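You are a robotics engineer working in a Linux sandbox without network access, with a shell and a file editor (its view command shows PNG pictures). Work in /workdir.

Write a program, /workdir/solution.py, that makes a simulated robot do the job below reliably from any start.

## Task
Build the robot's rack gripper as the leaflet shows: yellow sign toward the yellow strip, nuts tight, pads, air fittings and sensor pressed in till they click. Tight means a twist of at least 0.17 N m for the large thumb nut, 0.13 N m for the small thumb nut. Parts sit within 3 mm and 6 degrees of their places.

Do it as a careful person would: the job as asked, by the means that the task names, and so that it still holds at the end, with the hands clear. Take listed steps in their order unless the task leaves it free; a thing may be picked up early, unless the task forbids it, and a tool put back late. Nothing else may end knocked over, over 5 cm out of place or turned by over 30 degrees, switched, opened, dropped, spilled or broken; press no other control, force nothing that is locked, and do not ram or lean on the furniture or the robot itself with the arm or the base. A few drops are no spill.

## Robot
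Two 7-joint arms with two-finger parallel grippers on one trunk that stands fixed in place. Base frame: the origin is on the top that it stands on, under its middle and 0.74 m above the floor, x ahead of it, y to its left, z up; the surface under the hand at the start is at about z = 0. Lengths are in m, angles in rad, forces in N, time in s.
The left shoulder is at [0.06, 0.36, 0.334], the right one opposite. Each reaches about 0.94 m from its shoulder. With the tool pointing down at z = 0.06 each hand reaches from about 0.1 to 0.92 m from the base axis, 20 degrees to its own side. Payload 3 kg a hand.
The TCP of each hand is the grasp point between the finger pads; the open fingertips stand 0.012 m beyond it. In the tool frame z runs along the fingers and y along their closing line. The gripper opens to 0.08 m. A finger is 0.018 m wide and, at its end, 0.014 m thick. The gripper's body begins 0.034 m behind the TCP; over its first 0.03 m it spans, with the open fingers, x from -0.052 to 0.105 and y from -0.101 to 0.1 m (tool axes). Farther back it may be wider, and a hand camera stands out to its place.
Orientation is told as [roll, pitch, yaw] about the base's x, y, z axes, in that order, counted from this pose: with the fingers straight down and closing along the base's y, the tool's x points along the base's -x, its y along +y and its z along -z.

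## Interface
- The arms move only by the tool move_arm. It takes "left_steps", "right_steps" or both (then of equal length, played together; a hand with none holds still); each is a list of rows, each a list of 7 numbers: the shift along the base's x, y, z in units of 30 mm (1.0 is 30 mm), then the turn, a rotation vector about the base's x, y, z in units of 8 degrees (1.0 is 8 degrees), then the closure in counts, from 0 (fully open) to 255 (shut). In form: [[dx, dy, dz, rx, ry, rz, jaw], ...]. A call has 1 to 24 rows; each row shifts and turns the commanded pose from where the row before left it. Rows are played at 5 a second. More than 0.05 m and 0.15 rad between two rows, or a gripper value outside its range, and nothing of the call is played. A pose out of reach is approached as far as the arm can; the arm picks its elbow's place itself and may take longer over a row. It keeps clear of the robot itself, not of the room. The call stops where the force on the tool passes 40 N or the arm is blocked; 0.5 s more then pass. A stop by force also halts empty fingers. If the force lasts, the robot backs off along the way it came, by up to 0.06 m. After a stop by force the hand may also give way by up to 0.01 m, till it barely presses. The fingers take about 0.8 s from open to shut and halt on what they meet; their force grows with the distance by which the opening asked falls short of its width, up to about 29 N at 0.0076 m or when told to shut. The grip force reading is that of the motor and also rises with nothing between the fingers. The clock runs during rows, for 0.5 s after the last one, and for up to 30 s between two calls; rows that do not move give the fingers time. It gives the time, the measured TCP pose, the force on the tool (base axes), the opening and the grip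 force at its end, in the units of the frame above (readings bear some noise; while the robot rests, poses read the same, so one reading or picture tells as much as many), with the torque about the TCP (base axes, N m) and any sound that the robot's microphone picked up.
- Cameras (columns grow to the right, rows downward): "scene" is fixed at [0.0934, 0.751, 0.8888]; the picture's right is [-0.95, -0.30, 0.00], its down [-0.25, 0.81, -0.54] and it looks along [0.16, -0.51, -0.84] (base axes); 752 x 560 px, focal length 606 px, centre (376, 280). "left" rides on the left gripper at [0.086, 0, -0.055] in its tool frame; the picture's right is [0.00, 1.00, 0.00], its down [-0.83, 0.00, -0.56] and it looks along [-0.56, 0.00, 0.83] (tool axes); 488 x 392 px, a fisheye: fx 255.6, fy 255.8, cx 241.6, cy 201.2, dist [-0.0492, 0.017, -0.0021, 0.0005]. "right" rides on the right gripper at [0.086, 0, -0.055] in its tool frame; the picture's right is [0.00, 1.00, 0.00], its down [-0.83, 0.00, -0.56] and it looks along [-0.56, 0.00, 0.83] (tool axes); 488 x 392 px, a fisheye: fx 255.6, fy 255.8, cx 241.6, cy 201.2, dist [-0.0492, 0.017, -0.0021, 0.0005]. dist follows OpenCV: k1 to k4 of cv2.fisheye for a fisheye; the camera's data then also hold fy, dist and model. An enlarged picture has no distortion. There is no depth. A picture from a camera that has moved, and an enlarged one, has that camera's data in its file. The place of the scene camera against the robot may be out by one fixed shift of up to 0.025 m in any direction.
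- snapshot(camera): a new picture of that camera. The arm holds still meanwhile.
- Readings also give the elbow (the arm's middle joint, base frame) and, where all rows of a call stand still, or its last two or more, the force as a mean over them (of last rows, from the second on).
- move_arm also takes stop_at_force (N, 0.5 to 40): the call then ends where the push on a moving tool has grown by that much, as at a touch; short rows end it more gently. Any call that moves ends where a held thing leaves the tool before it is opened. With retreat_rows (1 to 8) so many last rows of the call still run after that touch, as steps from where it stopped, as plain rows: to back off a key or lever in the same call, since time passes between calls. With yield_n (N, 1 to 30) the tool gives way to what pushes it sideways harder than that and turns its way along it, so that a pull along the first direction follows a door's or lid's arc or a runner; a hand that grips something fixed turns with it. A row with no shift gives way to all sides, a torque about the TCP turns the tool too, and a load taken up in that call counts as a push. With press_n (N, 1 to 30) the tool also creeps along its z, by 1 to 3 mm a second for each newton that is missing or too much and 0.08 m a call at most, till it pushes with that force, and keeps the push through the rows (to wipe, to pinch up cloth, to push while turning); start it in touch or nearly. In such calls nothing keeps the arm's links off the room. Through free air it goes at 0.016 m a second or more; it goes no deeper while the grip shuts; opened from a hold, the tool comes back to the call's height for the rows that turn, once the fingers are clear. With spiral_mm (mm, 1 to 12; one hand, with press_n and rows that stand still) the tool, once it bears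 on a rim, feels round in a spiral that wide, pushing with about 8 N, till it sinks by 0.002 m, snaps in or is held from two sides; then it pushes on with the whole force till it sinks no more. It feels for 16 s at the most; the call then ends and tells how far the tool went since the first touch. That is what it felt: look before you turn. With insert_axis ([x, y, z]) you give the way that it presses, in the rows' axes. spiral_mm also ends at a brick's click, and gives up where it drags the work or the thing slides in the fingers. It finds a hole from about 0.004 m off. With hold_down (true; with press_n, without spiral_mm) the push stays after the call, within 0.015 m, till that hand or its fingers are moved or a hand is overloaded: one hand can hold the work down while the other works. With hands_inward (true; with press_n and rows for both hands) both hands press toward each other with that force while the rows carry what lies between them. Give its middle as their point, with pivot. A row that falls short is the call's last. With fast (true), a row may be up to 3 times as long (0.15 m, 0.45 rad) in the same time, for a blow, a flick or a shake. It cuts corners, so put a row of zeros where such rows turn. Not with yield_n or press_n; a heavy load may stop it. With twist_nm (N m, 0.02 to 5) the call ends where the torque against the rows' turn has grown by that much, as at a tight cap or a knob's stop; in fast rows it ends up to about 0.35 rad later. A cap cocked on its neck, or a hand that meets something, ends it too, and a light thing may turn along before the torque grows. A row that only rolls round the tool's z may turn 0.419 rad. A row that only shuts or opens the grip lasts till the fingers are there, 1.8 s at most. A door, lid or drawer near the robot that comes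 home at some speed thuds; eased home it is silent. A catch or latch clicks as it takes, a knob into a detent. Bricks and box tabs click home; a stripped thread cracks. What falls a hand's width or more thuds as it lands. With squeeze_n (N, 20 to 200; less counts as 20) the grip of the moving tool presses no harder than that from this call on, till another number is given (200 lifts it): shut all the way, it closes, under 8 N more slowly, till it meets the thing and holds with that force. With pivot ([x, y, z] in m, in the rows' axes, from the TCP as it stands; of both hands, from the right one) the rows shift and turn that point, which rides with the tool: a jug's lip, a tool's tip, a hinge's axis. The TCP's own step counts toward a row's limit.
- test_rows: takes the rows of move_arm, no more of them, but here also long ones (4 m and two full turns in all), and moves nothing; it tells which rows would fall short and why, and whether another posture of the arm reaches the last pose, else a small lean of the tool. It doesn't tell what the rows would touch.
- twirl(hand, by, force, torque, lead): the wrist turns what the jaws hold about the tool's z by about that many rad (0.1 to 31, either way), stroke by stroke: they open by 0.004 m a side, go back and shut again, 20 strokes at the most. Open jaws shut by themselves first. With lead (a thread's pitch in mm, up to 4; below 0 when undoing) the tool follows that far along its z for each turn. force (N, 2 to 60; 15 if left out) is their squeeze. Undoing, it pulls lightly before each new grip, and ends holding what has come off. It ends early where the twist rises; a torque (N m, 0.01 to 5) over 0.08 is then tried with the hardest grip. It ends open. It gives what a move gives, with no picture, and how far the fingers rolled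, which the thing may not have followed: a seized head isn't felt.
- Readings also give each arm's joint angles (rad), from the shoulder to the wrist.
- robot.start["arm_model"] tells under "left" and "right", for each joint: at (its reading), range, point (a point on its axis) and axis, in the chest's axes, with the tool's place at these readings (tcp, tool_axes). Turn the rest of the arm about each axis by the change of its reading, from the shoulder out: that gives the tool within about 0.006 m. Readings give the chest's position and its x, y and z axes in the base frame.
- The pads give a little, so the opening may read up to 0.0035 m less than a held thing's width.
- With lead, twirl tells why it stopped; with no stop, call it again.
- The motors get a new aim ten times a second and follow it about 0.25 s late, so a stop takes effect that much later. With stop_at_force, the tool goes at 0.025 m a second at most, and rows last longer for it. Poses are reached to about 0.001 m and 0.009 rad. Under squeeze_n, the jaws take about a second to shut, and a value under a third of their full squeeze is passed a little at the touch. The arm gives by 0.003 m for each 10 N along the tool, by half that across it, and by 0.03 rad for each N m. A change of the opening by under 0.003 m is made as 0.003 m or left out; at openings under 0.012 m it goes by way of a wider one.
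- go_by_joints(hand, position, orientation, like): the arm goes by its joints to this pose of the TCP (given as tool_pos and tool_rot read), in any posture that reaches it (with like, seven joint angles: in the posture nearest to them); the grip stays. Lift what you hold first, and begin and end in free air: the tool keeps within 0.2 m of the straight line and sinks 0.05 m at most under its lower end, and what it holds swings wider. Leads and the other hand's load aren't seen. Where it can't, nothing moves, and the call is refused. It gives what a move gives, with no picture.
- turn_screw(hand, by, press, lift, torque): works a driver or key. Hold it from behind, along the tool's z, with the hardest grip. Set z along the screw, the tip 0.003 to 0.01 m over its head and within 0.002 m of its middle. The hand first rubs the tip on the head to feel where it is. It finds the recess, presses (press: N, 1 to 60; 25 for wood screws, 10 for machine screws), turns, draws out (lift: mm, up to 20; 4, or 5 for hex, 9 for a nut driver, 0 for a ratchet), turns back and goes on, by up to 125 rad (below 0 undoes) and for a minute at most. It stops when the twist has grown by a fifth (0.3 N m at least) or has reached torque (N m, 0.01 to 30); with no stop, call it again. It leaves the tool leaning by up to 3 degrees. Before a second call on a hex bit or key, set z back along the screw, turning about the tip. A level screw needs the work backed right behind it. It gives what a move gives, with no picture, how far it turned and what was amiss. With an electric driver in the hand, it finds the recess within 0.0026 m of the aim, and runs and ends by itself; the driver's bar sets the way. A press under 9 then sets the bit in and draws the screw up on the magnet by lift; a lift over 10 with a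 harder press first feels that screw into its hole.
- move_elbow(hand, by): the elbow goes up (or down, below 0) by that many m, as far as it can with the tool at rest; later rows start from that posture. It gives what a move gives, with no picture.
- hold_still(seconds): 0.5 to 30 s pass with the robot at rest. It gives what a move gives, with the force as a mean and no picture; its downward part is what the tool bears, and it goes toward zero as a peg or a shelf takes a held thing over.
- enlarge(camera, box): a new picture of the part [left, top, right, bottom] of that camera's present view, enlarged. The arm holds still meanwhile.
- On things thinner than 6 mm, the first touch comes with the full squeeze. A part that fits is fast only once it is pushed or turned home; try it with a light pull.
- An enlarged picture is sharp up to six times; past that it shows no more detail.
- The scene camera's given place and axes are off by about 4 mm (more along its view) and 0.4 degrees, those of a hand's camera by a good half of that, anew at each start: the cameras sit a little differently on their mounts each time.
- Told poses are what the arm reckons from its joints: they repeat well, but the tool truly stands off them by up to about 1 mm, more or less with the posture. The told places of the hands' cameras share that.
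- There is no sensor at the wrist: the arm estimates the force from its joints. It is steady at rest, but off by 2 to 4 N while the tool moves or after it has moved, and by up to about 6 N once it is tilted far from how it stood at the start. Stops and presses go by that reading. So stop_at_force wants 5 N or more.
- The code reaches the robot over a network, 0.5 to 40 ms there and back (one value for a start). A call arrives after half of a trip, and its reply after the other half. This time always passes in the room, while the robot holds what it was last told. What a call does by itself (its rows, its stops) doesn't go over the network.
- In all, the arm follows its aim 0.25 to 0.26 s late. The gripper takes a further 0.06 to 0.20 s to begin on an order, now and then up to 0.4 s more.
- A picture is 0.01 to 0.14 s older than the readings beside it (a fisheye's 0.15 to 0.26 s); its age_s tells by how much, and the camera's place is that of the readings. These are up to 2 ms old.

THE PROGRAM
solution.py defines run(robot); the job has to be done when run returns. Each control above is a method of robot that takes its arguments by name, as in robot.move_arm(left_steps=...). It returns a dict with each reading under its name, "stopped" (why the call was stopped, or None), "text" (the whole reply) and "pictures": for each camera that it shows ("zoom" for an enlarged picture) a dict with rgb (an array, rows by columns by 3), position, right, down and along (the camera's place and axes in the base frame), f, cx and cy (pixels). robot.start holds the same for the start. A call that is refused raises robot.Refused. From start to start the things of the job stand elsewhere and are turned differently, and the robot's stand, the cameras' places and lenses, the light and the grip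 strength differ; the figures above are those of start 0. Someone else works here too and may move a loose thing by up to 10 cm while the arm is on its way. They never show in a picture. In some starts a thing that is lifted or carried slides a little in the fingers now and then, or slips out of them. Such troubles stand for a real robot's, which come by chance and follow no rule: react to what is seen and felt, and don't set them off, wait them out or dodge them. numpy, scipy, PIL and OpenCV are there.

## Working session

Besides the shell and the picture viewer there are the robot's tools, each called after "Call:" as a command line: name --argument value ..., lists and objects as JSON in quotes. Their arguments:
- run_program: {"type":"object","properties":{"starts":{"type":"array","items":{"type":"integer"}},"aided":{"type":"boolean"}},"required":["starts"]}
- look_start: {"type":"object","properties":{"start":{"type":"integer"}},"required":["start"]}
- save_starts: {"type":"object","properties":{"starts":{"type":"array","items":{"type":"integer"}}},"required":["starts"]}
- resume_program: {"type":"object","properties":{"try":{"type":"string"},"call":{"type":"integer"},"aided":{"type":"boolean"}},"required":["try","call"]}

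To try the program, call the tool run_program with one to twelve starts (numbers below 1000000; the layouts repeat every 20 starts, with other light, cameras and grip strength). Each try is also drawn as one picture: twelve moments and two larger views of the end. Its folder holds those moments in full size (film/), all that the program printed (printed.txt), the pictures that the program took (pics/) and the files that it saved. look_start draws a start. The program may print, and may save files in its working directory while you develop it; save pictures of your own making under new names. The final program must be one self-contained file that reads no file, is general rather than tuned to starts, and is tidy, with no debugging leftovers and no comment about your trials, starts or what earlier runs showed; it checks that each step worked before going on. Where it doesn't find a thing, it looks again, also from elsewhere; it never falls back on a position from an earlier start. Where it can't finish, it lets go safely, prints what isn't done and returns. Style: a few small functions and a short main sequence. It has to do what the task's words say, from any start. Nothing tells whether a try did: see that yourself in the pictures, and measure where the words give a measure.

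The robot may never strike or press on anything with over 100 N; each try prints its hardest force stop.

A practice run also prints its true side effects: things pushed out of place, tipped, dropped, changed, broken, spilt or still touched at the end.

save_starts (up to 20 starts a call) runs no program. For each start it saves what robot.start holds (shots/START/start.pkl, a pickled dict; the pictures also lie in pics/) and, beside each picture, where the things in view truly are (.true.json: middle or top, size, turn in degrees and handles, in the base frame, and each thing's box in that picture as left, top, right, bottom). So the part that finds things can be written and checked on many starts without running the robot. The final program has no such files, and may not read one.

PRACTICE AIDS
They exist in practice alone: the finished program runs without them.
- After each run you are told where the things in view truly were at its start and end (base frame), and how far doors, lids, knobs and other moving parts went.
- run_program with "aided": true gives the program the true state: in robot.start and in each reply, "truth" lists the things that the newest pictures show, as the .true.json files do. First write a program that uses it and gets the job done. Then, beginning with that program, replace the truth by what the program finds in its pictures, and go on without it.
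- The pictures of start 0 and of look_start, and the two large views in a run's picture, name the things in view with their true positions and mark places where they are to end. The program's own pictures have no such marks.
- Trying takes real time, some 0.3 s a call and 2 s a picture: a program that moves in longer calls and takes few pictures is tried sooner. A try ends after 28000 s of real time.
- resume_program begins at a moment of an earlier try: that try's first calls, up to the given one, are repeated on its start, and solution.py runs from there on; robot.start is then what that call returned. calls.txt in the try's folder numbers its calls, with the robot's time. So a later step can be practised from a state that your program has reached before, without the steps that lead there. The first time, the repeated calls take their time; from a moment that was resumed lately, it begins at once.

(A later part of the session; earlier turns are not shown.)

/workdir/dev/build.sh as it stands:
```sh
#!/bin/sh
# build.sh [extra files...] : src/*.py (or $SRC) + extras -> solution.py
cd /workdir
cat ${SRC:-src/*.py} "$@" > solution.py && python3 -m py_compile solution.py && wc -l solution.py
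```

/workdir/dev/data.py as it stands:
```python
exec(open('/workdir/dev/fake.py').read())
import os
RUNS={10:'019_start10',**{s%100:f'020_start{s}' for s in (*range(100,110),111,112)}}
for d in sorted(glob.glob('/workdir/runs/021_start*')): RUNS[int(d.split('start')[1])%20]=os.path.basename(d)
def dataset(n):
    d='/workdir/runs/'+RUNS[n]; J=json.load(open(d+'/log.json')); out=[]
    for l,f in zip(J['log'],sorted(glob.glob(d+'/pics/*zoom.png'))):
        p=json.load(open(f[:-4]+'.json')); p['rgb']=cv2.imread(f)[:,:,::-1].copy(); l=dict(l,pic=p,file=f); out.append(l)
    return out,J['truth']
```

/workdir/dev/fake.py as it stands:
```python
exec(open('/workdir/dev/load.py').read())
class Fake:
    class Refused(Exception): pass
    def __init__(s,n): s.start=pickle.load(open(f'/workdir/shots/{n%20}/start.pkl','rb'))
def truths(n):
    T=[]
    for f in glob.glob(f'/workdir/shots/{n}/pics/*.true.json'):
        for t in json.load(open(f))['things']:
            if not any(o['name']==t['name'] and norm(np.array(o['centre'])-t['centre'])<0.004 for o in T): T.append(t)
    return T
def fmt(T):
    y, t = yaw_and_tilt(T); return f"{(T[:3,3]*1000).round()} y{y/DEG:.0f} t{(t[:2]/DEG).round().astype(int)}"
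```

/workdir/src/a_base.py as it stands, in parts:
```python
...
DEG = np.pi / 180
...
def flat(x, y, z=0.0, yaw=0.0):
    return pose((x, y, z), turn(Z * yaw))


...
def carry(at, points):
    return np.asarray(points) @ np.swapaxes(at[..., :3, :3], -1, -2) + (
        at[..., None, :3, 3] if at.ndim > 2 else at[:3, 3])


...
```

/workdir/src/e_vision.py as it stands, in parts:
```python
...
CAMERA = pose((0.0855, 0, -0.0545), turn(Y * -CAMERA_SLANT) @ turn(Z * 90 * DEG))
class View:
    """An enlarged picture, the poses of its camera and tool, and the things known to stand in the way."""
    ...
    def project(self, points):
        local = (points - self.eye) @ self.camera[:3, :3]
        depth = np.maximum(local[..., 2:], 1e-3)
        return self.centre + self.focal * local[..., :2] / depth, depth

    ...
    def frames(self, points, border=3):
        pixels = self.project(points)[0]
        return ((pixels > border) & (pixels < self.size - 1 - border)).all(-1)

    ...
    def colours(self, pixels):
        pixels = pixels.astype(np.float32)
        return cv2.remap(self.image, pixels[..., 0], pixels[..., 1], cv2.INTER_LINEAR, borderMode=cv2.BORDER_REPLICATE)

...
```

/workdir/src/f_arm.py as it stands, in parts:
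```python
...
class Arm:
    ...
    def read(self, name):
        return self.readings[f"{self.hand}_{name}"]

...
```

View /workdir/pics/m.png

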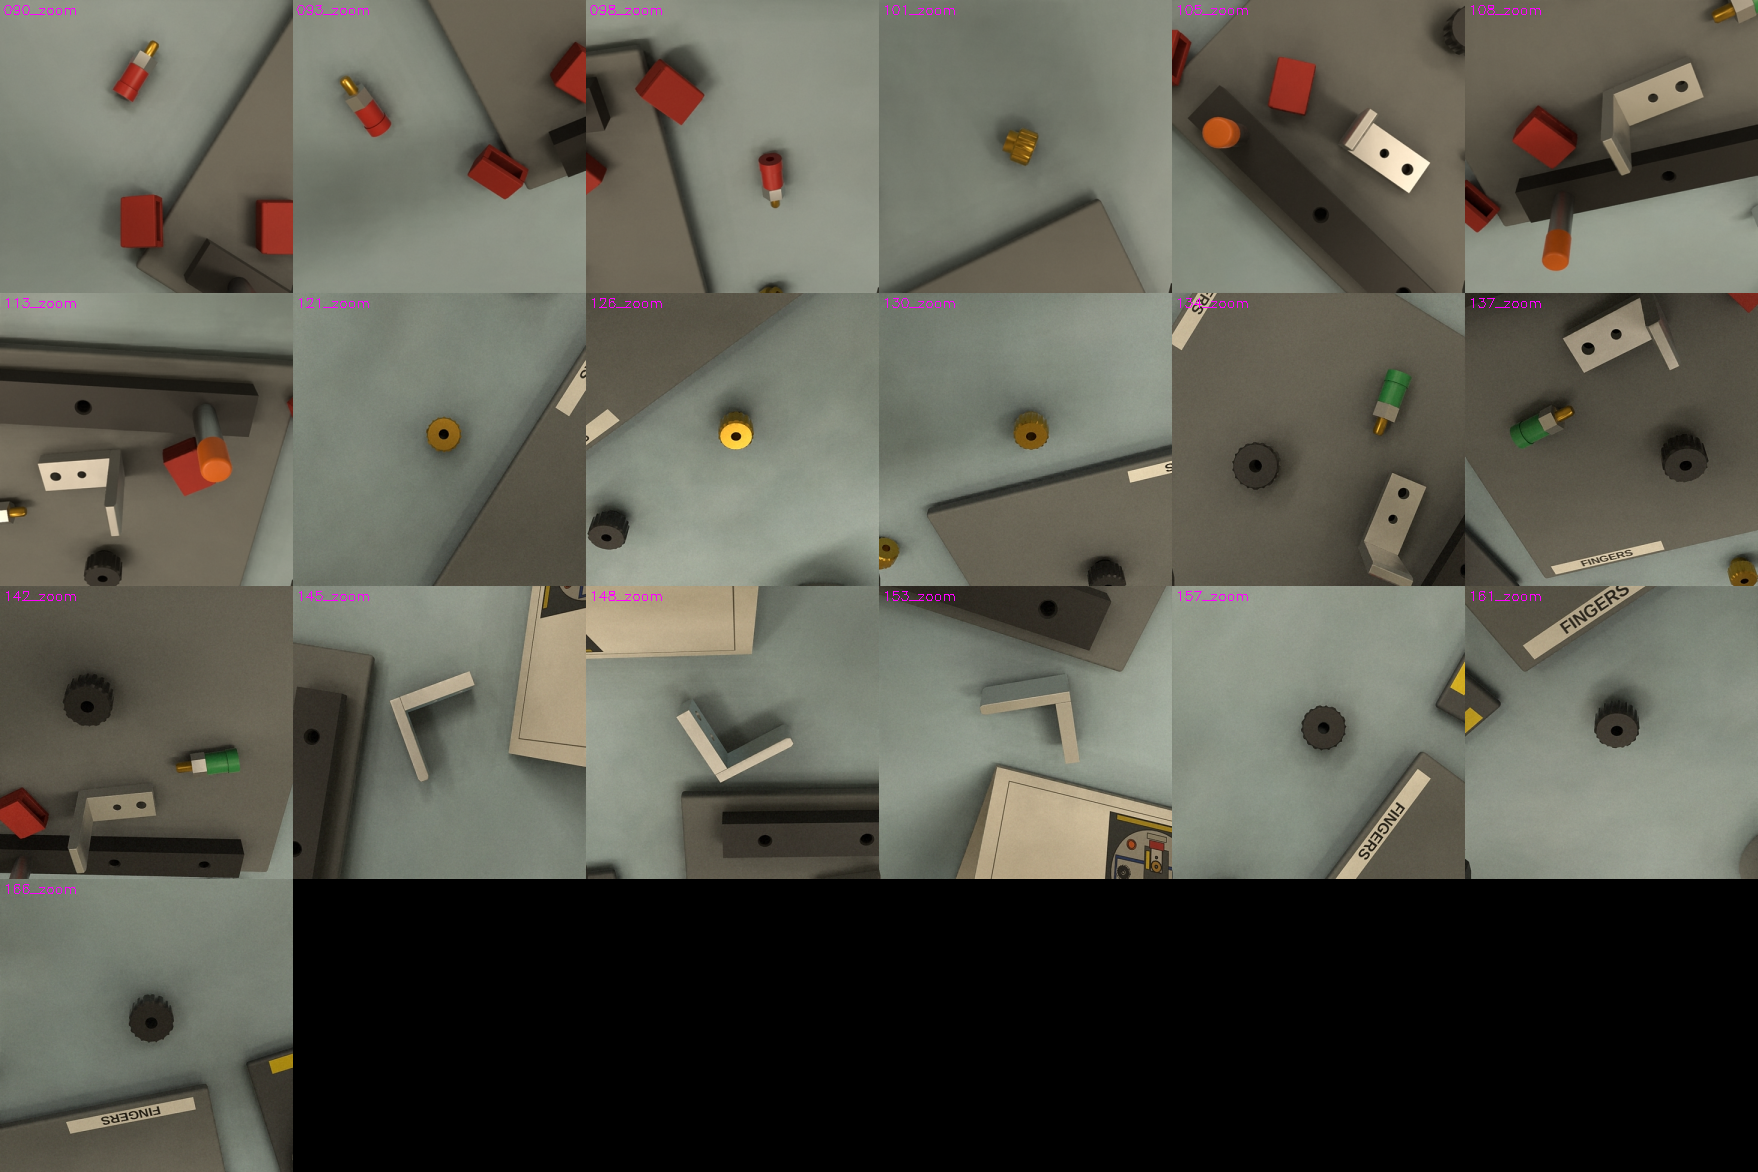

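```bash
cd /workdir; export OPENBLAS_NUM_THREADS=1; python3 - <<'E'
exec(open('/workdir/dev/data.py').read())
for n in sorted(RUNS):
    L,T=dataset(n); out=[]
    for l in (L[1],L[3]):
        v=View(l['pic'],CAMERA,l['gap']); col=lambda p:v.colours(v.project(np.array([p]))[0][None])[0,0]
        tab=np.median(v.image.reshape(-1,3)[::7],0); s=f"tab {tab.round()}"
        for t in T:
            c=np.array(t['centre']); top=np.array([*c[:2],t.get('foot_top_z',[0,0])[1]])
            if not v.frames(c): continue
            nm={'adapter plate':'blue','rack sensor':'or','finger pad':'red','gripper body board':'brd'}.get(t['name'])
            if nm and nm not in s: s+=f" {nm} {col(top).round().astype(int)}"
            if t['name']=='tool plate' and l is L[1]: s+=f" yel {col(carry(flat(*c[:2],0,t['yaw']*DEG),(0,-.085,.008))).round().astype(int)}"
        out.append(s)
    print(n,' | '.join(out))
E
dev/build.sh dev/trace.py dev/y1.py
```

```text
0 tab [137. 143. 132.] yel [156 135  59] red [157  48  35] or [190  92  35] | tab [145. 150. 141.] blue [ 85  97 145] brd [117 112  99]
1 tab [128. 142. 142.] yel [162 144  46] red [141  45  36] or [190  92  26] | tab [135. 142. 136.] blue [ 63  81 132] brd [102  99  89]
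2 tab [133. 134. 121.] yel [179 145  43] red [136  39  26] or [194  86  21] | tab [157. 163. 148.] blue [ 87 101 148] brd [117 110  95]
3 tab [126. 130. 119.] yel [170 142  44] blue [ 49  67 115] red [142  46  34] or [186  85  25] brd [88 84 74] | tab [124. 135. 128.] blue [ 48  69 119] brd [92 92 82]
4 tab [133. 141. 131.] yel [165 138  35] red [148  47  35] or [191  88  23] | tab [114. 126. 120.] blue [ 63  79 123] brd [92 92 82]
5 tab [117. 129. 128.] yel [152 133  42] red [41  8  6] or [170  81  21] | tab [147. 165. 162.] blue [ 73  98 161] brd [126 128 121]
6 tab [122. 134. 127.] yel [158 146  88] red [144  47  35] or [180  84  17] | tab [165. 176. 163.] blue [ 92 112 165] brd [130 128 112]
7 tab [157. 159. 146.] yel [199 161  43] red [177  55  41] or [216 106  39] | tab [177. 183. 175.] blue [ 84 105 168] brd [121 116 106]
8 tab [117. 132. 133.] yel [158 152 100] blue [ 54  77 131] red [127  46  37] brd [75 79 77] | tab [151. 166. 159.] blue [ 58  85 146] brd [100 101  93]
9 tab [149. 152. 139.] yel [192 160  59] red [167  50  36] or [211  95  25] | tab [119. 126. 117.] blue [ 67  82 120] brd [72 69 59]
10 tab [150. 155. 152.] yel [195 165  65] red [171  54  44] or [218 100  29] | tab [142. 153. 146.] blue [ 75  93 145] brd [109 109  97]
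11 tab [130. 136. 127.] yel [141 116  21] blue [ 67  83 129] red [145  44  32] brd [94 92 81] | tab [150. 161. 150.] blue [ 59  85 141] brd [109 107  95]
12 tab [153. 154. 140.] yel [185 148  36] red [166  48  33] or [223 101  28] | tab [147. 160. 151.] blue [ 69  92 146] brd [111 110  99]
990 solution.py
```

Call:
run_program --starts '[113,114,115,116,117,118,119]' --aided true

```text
start 113: the program ran to its end; ended at 210 s after 126 calls; force stops 0; side effects: none; picture: runs/021_start113/film.png
truly, at the start (base frame, m): tool plate middle [0.359, 0.209, 0.026], turned -85.0 degrees; adapter plate middle [0.448, 0.464, 0.022], turned -86.0 degrees; gripper body middle [0.299, 0.469, 0.041], turned -71.0 degrees; gripper finger middle [0.407, -0.137, 0.035], turned -90.0 degrees; gripper finger middle [0.411, -0.006, 0.035], turned 152.0 degrees; large thumb nut middle [0.261, 0.05, 0.02], turned -172.0 degrees; small thumb nut middle [0.251, -0.108, 0.019], turned 87.0 degrees; finger pad middle [0.329, -0.126, 0.018], turned 14.0 degrees; large thumb nut middle [0.244, 0.005, 0.02], turned -30.0 degrees; small thumb nut middle [0.212, -0.091, 0.008], turned -48.0 degrees; finger pad middle [0.414, 0.059, 0.018], turned -41.0 degrees; green air fitting middle [0.476, -0.153, 0.007], turned -60.0 degrees; red air fitting middle [0.326, -0.189, 0.007], turned -74.0 degrees; rack sensor middle [0.444, -0.1, 0.043], turned -90.0 degrees; gripper leaflet middle [0.634, 0.269, 0.133], turned -85.0 degrees; finger parts board middle [0.352, -0.04, 0.012], turned -90.0 degrees
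truly, at the end (base frame, m): tool plate middle [0.359, 0.209, 0.026], turned -85.0 degrees; adapter plate middle [0.448, 0.464, 0.022], turned -86.0 degrees; gripper body middle [0.299, 0.469, 0.041], turned -71.0 degrees; gripper finger middle [0.407, -0.137, 0.035], turned -90.0 degrees; gripper finger middle [0.411, -0.006, 0.035], turned 152.0 degrees; large thumb nut middle [0.261, 0.05, 0.02], turned -172.0 degrees; small thumb nut middle [0.251, -0.108, 0.019], turned 87.0 degrees; finger pad middle [0.329, -0.126, 0.018], turned 14.0 degrees; large thumb nut middle [0.244, 0.005, 0.02], turned -30.0 degrees; small thumb nut middle [0.212, -0.091, 0.008], turned -48.0 degrees; finger pad middle [0.414, 0.059, 0.018], turned -41.0 degrees; green air fitting middle [0.476, -0.153, 0.007], turned -60.0 degrees; red air fitting middle [0.326, -0.189, 0.007], turned -74.0 degrees; rack sensor middle [0.444, -0.1, 0.043], turned -90.0 degrees; finger parts board middle [0.352, -0.04, 0.012], turned -90.0 degrees
33 pictures 210.1

start 114: the program ran to its end; ended at 214 s after 133 calls; force stops 0; side effects: none; picture: runs/021_start114/film.png
truly, at the start (base frame, m): tool plate middle [0.319, 0.054, 0.026], turned -5.0 degrees; adapter plate middle [0.366, 0.307, 0.022], turned -83.0 degrees; gripper body middle [0.212, 0.312, 0.041], turned 42.0 degrees; gripper finger middle [0.331, -0.127, 0.035], turned 117.0 degrees; gripper finger middle [0.305, -0.17, 0.035], turned -90.0 degrees; large thumb nut middle [0.14, -0.015, 0.009], turned -13.0 degrees; small thumb nut middle [0.264, -0.258, 0.019], turned 89.0 degrees; finger pad middle [0.356, -0.271, 0.018], turned 79.0 degrees; large thumb nut middle [0.277, -0.134, 0.02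], turned 81.0 degrees; small thumb nut middle [0.165, -0.276, 0.009], turned 93.0 degrees; finger pad middle [0.427, -0.302, 0.011], turned -97.0 degrees; green air fitting middle [0.35, -0.206, 0.018], turned -151.0 degrees; red air fitting middle [0.331, -0.064, 0.007], turned 111.0 degrees; rack sensor middle [0.394, -0.25, 0.043], turned -90.0 degrees; gripper leaflet middle [0.614, -0.07, 0.133], turned -91.0 degrees; finger parts board middle [0.302, -0.19, 0.012], turned -90.0 degrees
truly, at the end (base frame, m): tool plate middle [0.319, 0.054, 0.026], turned -5.0 degrees; adapter plate middle [0.366, 0.307, 0.022], turned -83.0 degrees; gripper body middle [0.212, 0.312, 0.041], turned 42.0 degrees; gripper finger middle [0.331, -0.127, 0.035], turned 117.0 degrees; gripper finger middle [0.305, -0.17, 0.035], turned -90.0 degrees; large thumb nut middle [0.14, -0.015, 0.009], turned -13.0 degrees; small thumb nut middle [0.264, -0.258, 0.019], turned 89.0 degrees; finger pad middle [0.356, -0.271, 0.018], turned 79.0 degrees; large thumb nut middle [0.277, -0.134, 0.02], turned 81.0 degrees; small thumb nut middle [0.165, -0.276, 0.009], turned 93.0 degrees; finger pad middle [0.427, -0.302, 0.011], turned -97.0 degrees; green air fitting middle [0.35, -0.206, 0.018], turned -151.0 degrees; red air fitting middle [0.331, -0.064, 0.007], turned 111.0 degrees; rack sensor middle [0.394, -0.25, 0.043], turned -90.0 degrees; finger parts board middle [0.302, -0.19, 0.012], turned -90.0 degrees; gripper body board middle [0.296, 0.298, 0.009], turned -83.0 degrees
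34 pictures 213.4

start 115: the program ran to its end; ended at 228 s after 148 calls; force stops 0; side effects: none; picture: runs/021_start115/film.png
truly, at the start (base frame, m): tool plate middle [0.302, 0.099, 0.026], turned 169.0 degrees; adapter plate middle [0.435, 0.358, 0.022], turned -80.0 degrees; gripper body middle [0.265, 0.415, 0.041], turned 63.0 degrees; gripper finger middle [0.353, -0.113, 0.035], turned 53.0 degrees; gripper finger middle [0.458, -0.025, 0.035], turned 139.0 degrees; large thumb nut middle [0.197, -0.045, 0.009], turned 157.0 degrees; small thumb nut middle [0.183, -0.25, 0.008], turned -152.0 degrees; finger pad middle [0.342, -0.26, 0.013], turned -137.0 degrees; large thumb nut middle [0.221, -0.134, 0.009], turned 111.0 degrees; small thumb nut middle [0.214, -0.19, 0.008], turned -33.0 degrees; finger pad middle [0.41, -0.116, 0.018], turned 69.0 degrees; green air fitting middle [0.474, -0.258, 0.007], turned -129.0 degrees; red air fitting middle [0.394, -0.265, 0.01], turned -123.0 degrees; rack sensor middle [0.444, -0.2, 0.043], turned -90.0 degrees; gripper leaflet middle [0.661, 0.061, 0.133], turned -96.0 degrees; finger parts board middle [0.352, -0.14, 0.012], turned -90.0 degrees
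truly, at the end (base frame, m): tool plate middle [0.302, 0.099, 0.026], turned 169.0 degrees; adapter plate middle [0.435, 0.358, 0.022], turned -80.0 degrees; gripper body middle [0.265, 0.415, 0.041], turned 63.0 degrees; gripper finger middle [0.353, -0.113, 0.035], turned 53.0 degrees; gripper finger middle [0.458, -0.025, 0.035], turned 139.0 degrees; large thumb nut middle [0.197, -0.045, 0.009], turned 157.0 degrees; small thumb nut middle [0.183, -0.25, 0.008], turned -152.0 degrees; finger pad middle [0.342, -0.26, 0.013], turned -137.0 degrees; large thumb nut middle [0.221, -0.134, 0.009], turned 111.0 degrees; small thumb nut middle [0.214, -0.19, 0.008], turned -33.0 degrees; finger pad middle [0.41, -0.116, 0.018], turned 69.0 degrees; green air fitting middle [0.474, -0.258, 0.007], turned -129.0 degrees; red air fitting middle [0.394, -0.265, 0.01], turned -123.0 degrees; rack sensor middle [0.444, -0.2, 0.043], turned -90.0 degrees; finger parts board middle [0.352, -0.14, 0.012], turned -90.0 degrees; gripper leaflet middle [0.661, 0.061, 0.133], turned -96.0 degrees
40 pictures 228.4

start 116: the program ran to its end; ended at 263 s after 161 calls; force stops 0; side effects: none; picture: runs/021_start116/film.png
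truly, at the start (base frame, m): tool plate middle [0.323, 0.209, 0.026], turned -94.0 degrees; adapter plate middle [0.42, 0.435, 0.022], turned -93.0 degrees; gripper body middle [0.261, 0.499, 0.041], turned 144.0 degrees; gripper finger middle [0.355, 0.035, 0.035], turned -90.0 degrees; gripper finger middle [0.419, 0.073, 0.035], turned 178.0 degrees; large thumb nut middle [0.256, 0.027, 0.02], turned 154.0 degrees; small thumb nut middle [0.294, -0.207, 0.009], turned 142.0 degrees; finger pad middle [0.33, -0.125, 0.018], turned -90.0 degrees; large thumb nut middle [0.188, 0.092, 0.009], turned -171.0 degrees; small thumb nut middle [0.242, -0.08, 0.019], turned 65.0 degrees; finger pad middle [0.396, -0.067, 0.018], turned -26.0 degrees; green air fitting middle [0.405, 0.004, 0.018], turned -166.0 degrees; red air fitting middle [0.486, -0.03, 0.007], turned -20.0 degrees; rack sensor middle [0.444, -0.1, 0.043], turned -90.0 degrees; gripper leaflet middle [0.673, 0.198, 0.133], turned -89.0 degrees; finger parts board middle [0.352, -0.04, 0.012], turned -90.0 degrees
truly, at the end (base frame, m): tool plate middle [0.323, 0.209, 0.026], turned -94.0 degrees; adapter plate middle [0.42, 0.435, 0.022], turned -93.0 degrees; gripper body middle [0.261, 0.499, 0.041], turned 144.0 degrees; gripper finger middle [0.355, 0.035, 0.035], turned -90.0 degrees; gripper finger middle [0.419, 0.073, 0.035], turned 178.0 degrees; large thumb nut middle [0.256, 0.027, 0.02], turned 154.0 degrees; small thumb nut middle [0.294, -0.207, 0.009], turned 142.0 degrees; finger pad middle [0.33, -0.125, 0.018], turned -90.0 degrees; large thumb nut middle [0.188, 0.092, 0.009], turned -171.0 degrees; small thumb nut middle [0.242, -0.08, 0.019], turned 65.0 degrees; finger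 pad middle [0.396, -0.067, 0.018], turned -26.0 degrees; green air fitting middle [0.405, 0.004, 0.018], turned -166.0 degrees; red air fitting middle [0.486, -0.03, 0.007], turned -20.0 degrees; rack sensor middle [0.444, -0.1, 0.043], turned -90.0 degrees; finger parts board middle [0.352, -0.04, 0.012], turned -90.0 degrees; gripper body board middle [0.35, 0.438, 0.009], turned -93.0 degrees
43 pictures 262.9

start 117: the program ran to its end; ended at 246 s after 155 calls; force stops 0; side effects: none; picture: runs/021_start117/film.png
truly, at the start (base frame, m): tool plate middle [0.35, 0.209, 0.026], turned -89.0 degrees; adapter plate middle [0.42, 0.436, 0.022], turned -91.0 degrees; gripper body middle [0.255, 0.43, 0.041], turned 71.0 degrees; gripper finger middle [0.368, 0.103, 0.032], turned 14.0 degrees; gripper finger middle [0.385, -0.022, 0.035], turned 74.0 degrees; large thumb nut middle [0.287, 0.094, 0.011], turned 172.0 degrees; small thumb nut middle [0.252, -0.152, 0.008], turned -29.0 degrees; finger pad middle [0.344, -0.067, 0.021], turned -3.0 degrees; large thumb nut middle [0.214, 0.027, 0.011], turned 69.0 degrees; small thumb nut middle [0.302, -0.067, 0.019], turned 86.0 degrees; finger pad middle [0.359, -0.161, 0.01], turned -22.0 degrees; green air fitting middle [0.418, -0.211, 0.007], turned -90.0 degrees; red air fitting middle [0.504, 0.023, 0.007], turned 175.0 degrees; rack sensor middle [0.434, -0.099, 0.043], turned -93.0 degrees; gripper leaflet middle [0.648, 0.251, 0.133], turned -96.0 degrees; gripper body board middle [0.35, 0.437, 0.009], turned -91.0 degrees
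truly, at the end (base frame, m): tool plate middle [0.35, 0.209, 0.026], turned -89.0 degrees; adapter plate middle [0.42, 0.436, 0.022], turned -91.0 degrees; gripper body middle [0.255, 0.43, 0.041], turned 71.0 degrees; gripper finger middle [0.368, 0.103, 0.032], turned 14.0 degrees; gripper finger middle [0.385, -0.022, 0.035], turned 74.0 degrees; large thumb nut middle [0.287, 0.094, 0.011], turned 172.0 degrees; finger pad middle [0.344, -0.067, 0.021], turned -3.0 degrees; large thumb nut middle [0.214, 0.027, 0.011], turned 69.0 degrees; small thumb nut middle [0.302, -0.067, 0.019], turned 86.0 degrees; finger pad middle [0.359, -0.161, 0.01], turned -22.0 degrees; green air fitting middle [0.418, -0.211, 0.007], turned -90.0 degrees; red air fitting middle [0.504, 0.023, 0.007], turned 175.0 degrees; rack sensor middle [0.434, -0.099, 0.043], turned -93.0 degrees; finger parts board middle [0.345, -0.035, 0.012], turned -93.0 degrees; gripper leaflet middle [0.648, 0.251, 0.133], turned -96.0 degrees; gripper body board middle [0.35, 0.437, 0.009], turned -91.0 degrees
43 pictures 245.5

start 118: the program ran to its end; ended at 168 s after 113 calls; force stops 0; side effects: none; picture: runs/021_start118/film.png
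truly, at the start (base frame, m): tool plate middle [0.286, 0.154, 0.026], turned -86.0 degrees; adapter plate middle [0.377, 0.38, 0.022], turned -86.0 degrees; gripper body middle [0.209, 0.395, 0.041], turned -129.0 degrees; gripper finger middle [0.34, 0.011, 0.035], turned 60.0 degrees; gripper finger middle [0.301, -0.25, 0.01], turned -129.0 degrees; large thumb nut middle [0.155, 0.076, 0.009], turned -15.0 degrees; small thumb nut middle [0.229, -0.222, 0.008], turned 21.0 degrees; finger pad middle [0.302, -0.069, 0.018], turned -94.0 degrees; large thumb nut middle [0.152, 0.027, 0.009], turned -145.0 degrees; small thumb nut middle [0.257, -0.164, 0.019], turned 130.0 degrees; finger pad middle [0.413, -0.21, 0.013], turned -38.0 degrees; green air fitting middle [0.346, -0.103, 0.018], turned 0.0 degrees; red air fitting middle [0.368, -0.181, 0.018], turned 74.0 degrees; rack sensor middle [0.394, -0.15, 0.043], turned -90.0 degrees; gripper leaflet middle [0.604, 0.183, 0.133], turned -83.0 degrees
truly, at the end (base frame, m): tool plate middle [0.286, 0.154, 0.026], turned -86.0 degrees; adapter plate middle [0.377, 0.38, 0.022], turned -86.0 degrees; gripper body middle [0.209, 0.395, 0.041], turned -129.0 degrees; gripper finger middle [0.34, 0.011, 0.035], turned 60.0 degrees; gripper finger middle [0.301, -0.25, 0.01], turned -129.0 degrees; large thumb nut middle [0.155, 0.076, 0.009], turned -15.0 degrees; small thumb nut middle [0.229, -0.222, 0.008], turned 21.0 degrees; finger pad middle [0.302, -0.069, 0.018], turned -94.0 degrees; large thumb nut middle [0.152, 0.027, 0.009], turned -145.0 degrees; small thumb nut middle [0.257, -0.164, 0.019], turned 130.0 degrees; finger pad middle [0.413, -0.21, 0.013], turned -38.0 degrees; green air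 fitting middle [0.346, -0.103, 0.018], turned 0.0 degrees; red air fitting middle [0.368, -0.181, 0.018], turned 74.0 degrees; rack sensor middle [0.394, -0.15, 0.043], turned -90.0 degrees; finger parts board middle [0.302, -0.09, 0.012], turned -90.0 degrees; gripper body board middle [0.307, 0.375, 0.009], turned -86.0 degrees
31 pictures 168.4

start 119: the program ran to its end; ended at 228 s after 152 calls; force stops 0; side effects: none; picture: runs/021_start119/film.png
truly, at the start (base frame, m): tool plate middle [0.363, 0.103, 0.026], turned -96.0 degrees; adapter plate middle [0.415, 0.361, 0.022], turned -83.0 degrees; gripper body middle [0.24, 0.331, 0.041], turned -119.0 degrees; gripper finger middle [0.39, -0.04, 0.035], turned -109.0 degrees; gripper finger middle [0.333, -0.177, 0.035], turned 39.0 degrees; large thumb nut middle [0.207, 0.054, 0.009], turned 17.0 degrees; small thumb nut middle [0.188, -0.208, 0.008], turned -110.0 degrees; finger pad middle [0.383, -0.23, 0.018], turned -149.0 degrees; large thumb nut middle [0.299, -0.087, 0.02], turned 92.0 degrees; small thumb nut middle [0.211, -0.186, 0.009], turned 92.0 degrees; finger pad middle [0.4, -0.174, 0.018], turned -178.0 degrees; green air fitting middle [0.391, -0.079, 0.018], turned -13.0 degrees; red air fitting middle [0.455, -0.019, 0.007], turned 83.0 degrees; rack sensor middle [0.444, -0.2, 0.043], turned -90.0 degrees; gripper leaflet middle [0.632, 0.153, 0.133], turned -86.0 degrees; finger parts board middle [0.352, -0.14, 0.012], turned -90.0 degrees
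truly, at the end (base frame, m): tool plate middle [0.363, 0.103, 0.026], turned -96.0 degrees; adapter plate middle [0.415, 0.361, 0.022], turned -83.0 degrees; gripper body middle [0.24, 0.331, 0.041], turned -119.0 degrees; gripper finger middle [0.39, -0.04, 0.035], turned -109.0 degrees; gripper finger middle [0.333, -0.177, 0.035], turned 39.0 degrees; large thumb nut middle [0.207, 0.054, 0.009], turned 17.0 degrees; finger pad middle [0.383, -0.23, 0.018], turned -149.0 degrees; large thumb nut middle [0.299, -0.087, 0.02], turned 92.0 degrees; small thumb nut middle [0.211, -0.186, 0.009], turned 92.0 degrees; finger pad middle [0.4, -0.174, 0.018], turned -178.0 degrees; green air fitting middle [0.391, -0.079, 0.018], turned -13.0 degrees; red air fitting middle [0.455, -0.019, 0.007], turned 83.0 degrees; rack sensor middle [0.444, -0.2, 0.043], turned -90.0 degrees; finger parts board middle [0.352, -0.14, 0.012], turned -90.0 degrees; gripper body board middle [0.345, 0.352, 0.009], turned -83.0 degrees; gripper leaflet middle [0.632, 0.153, 0.133], turned -86.0 degrees
39 pictures 228.3
```

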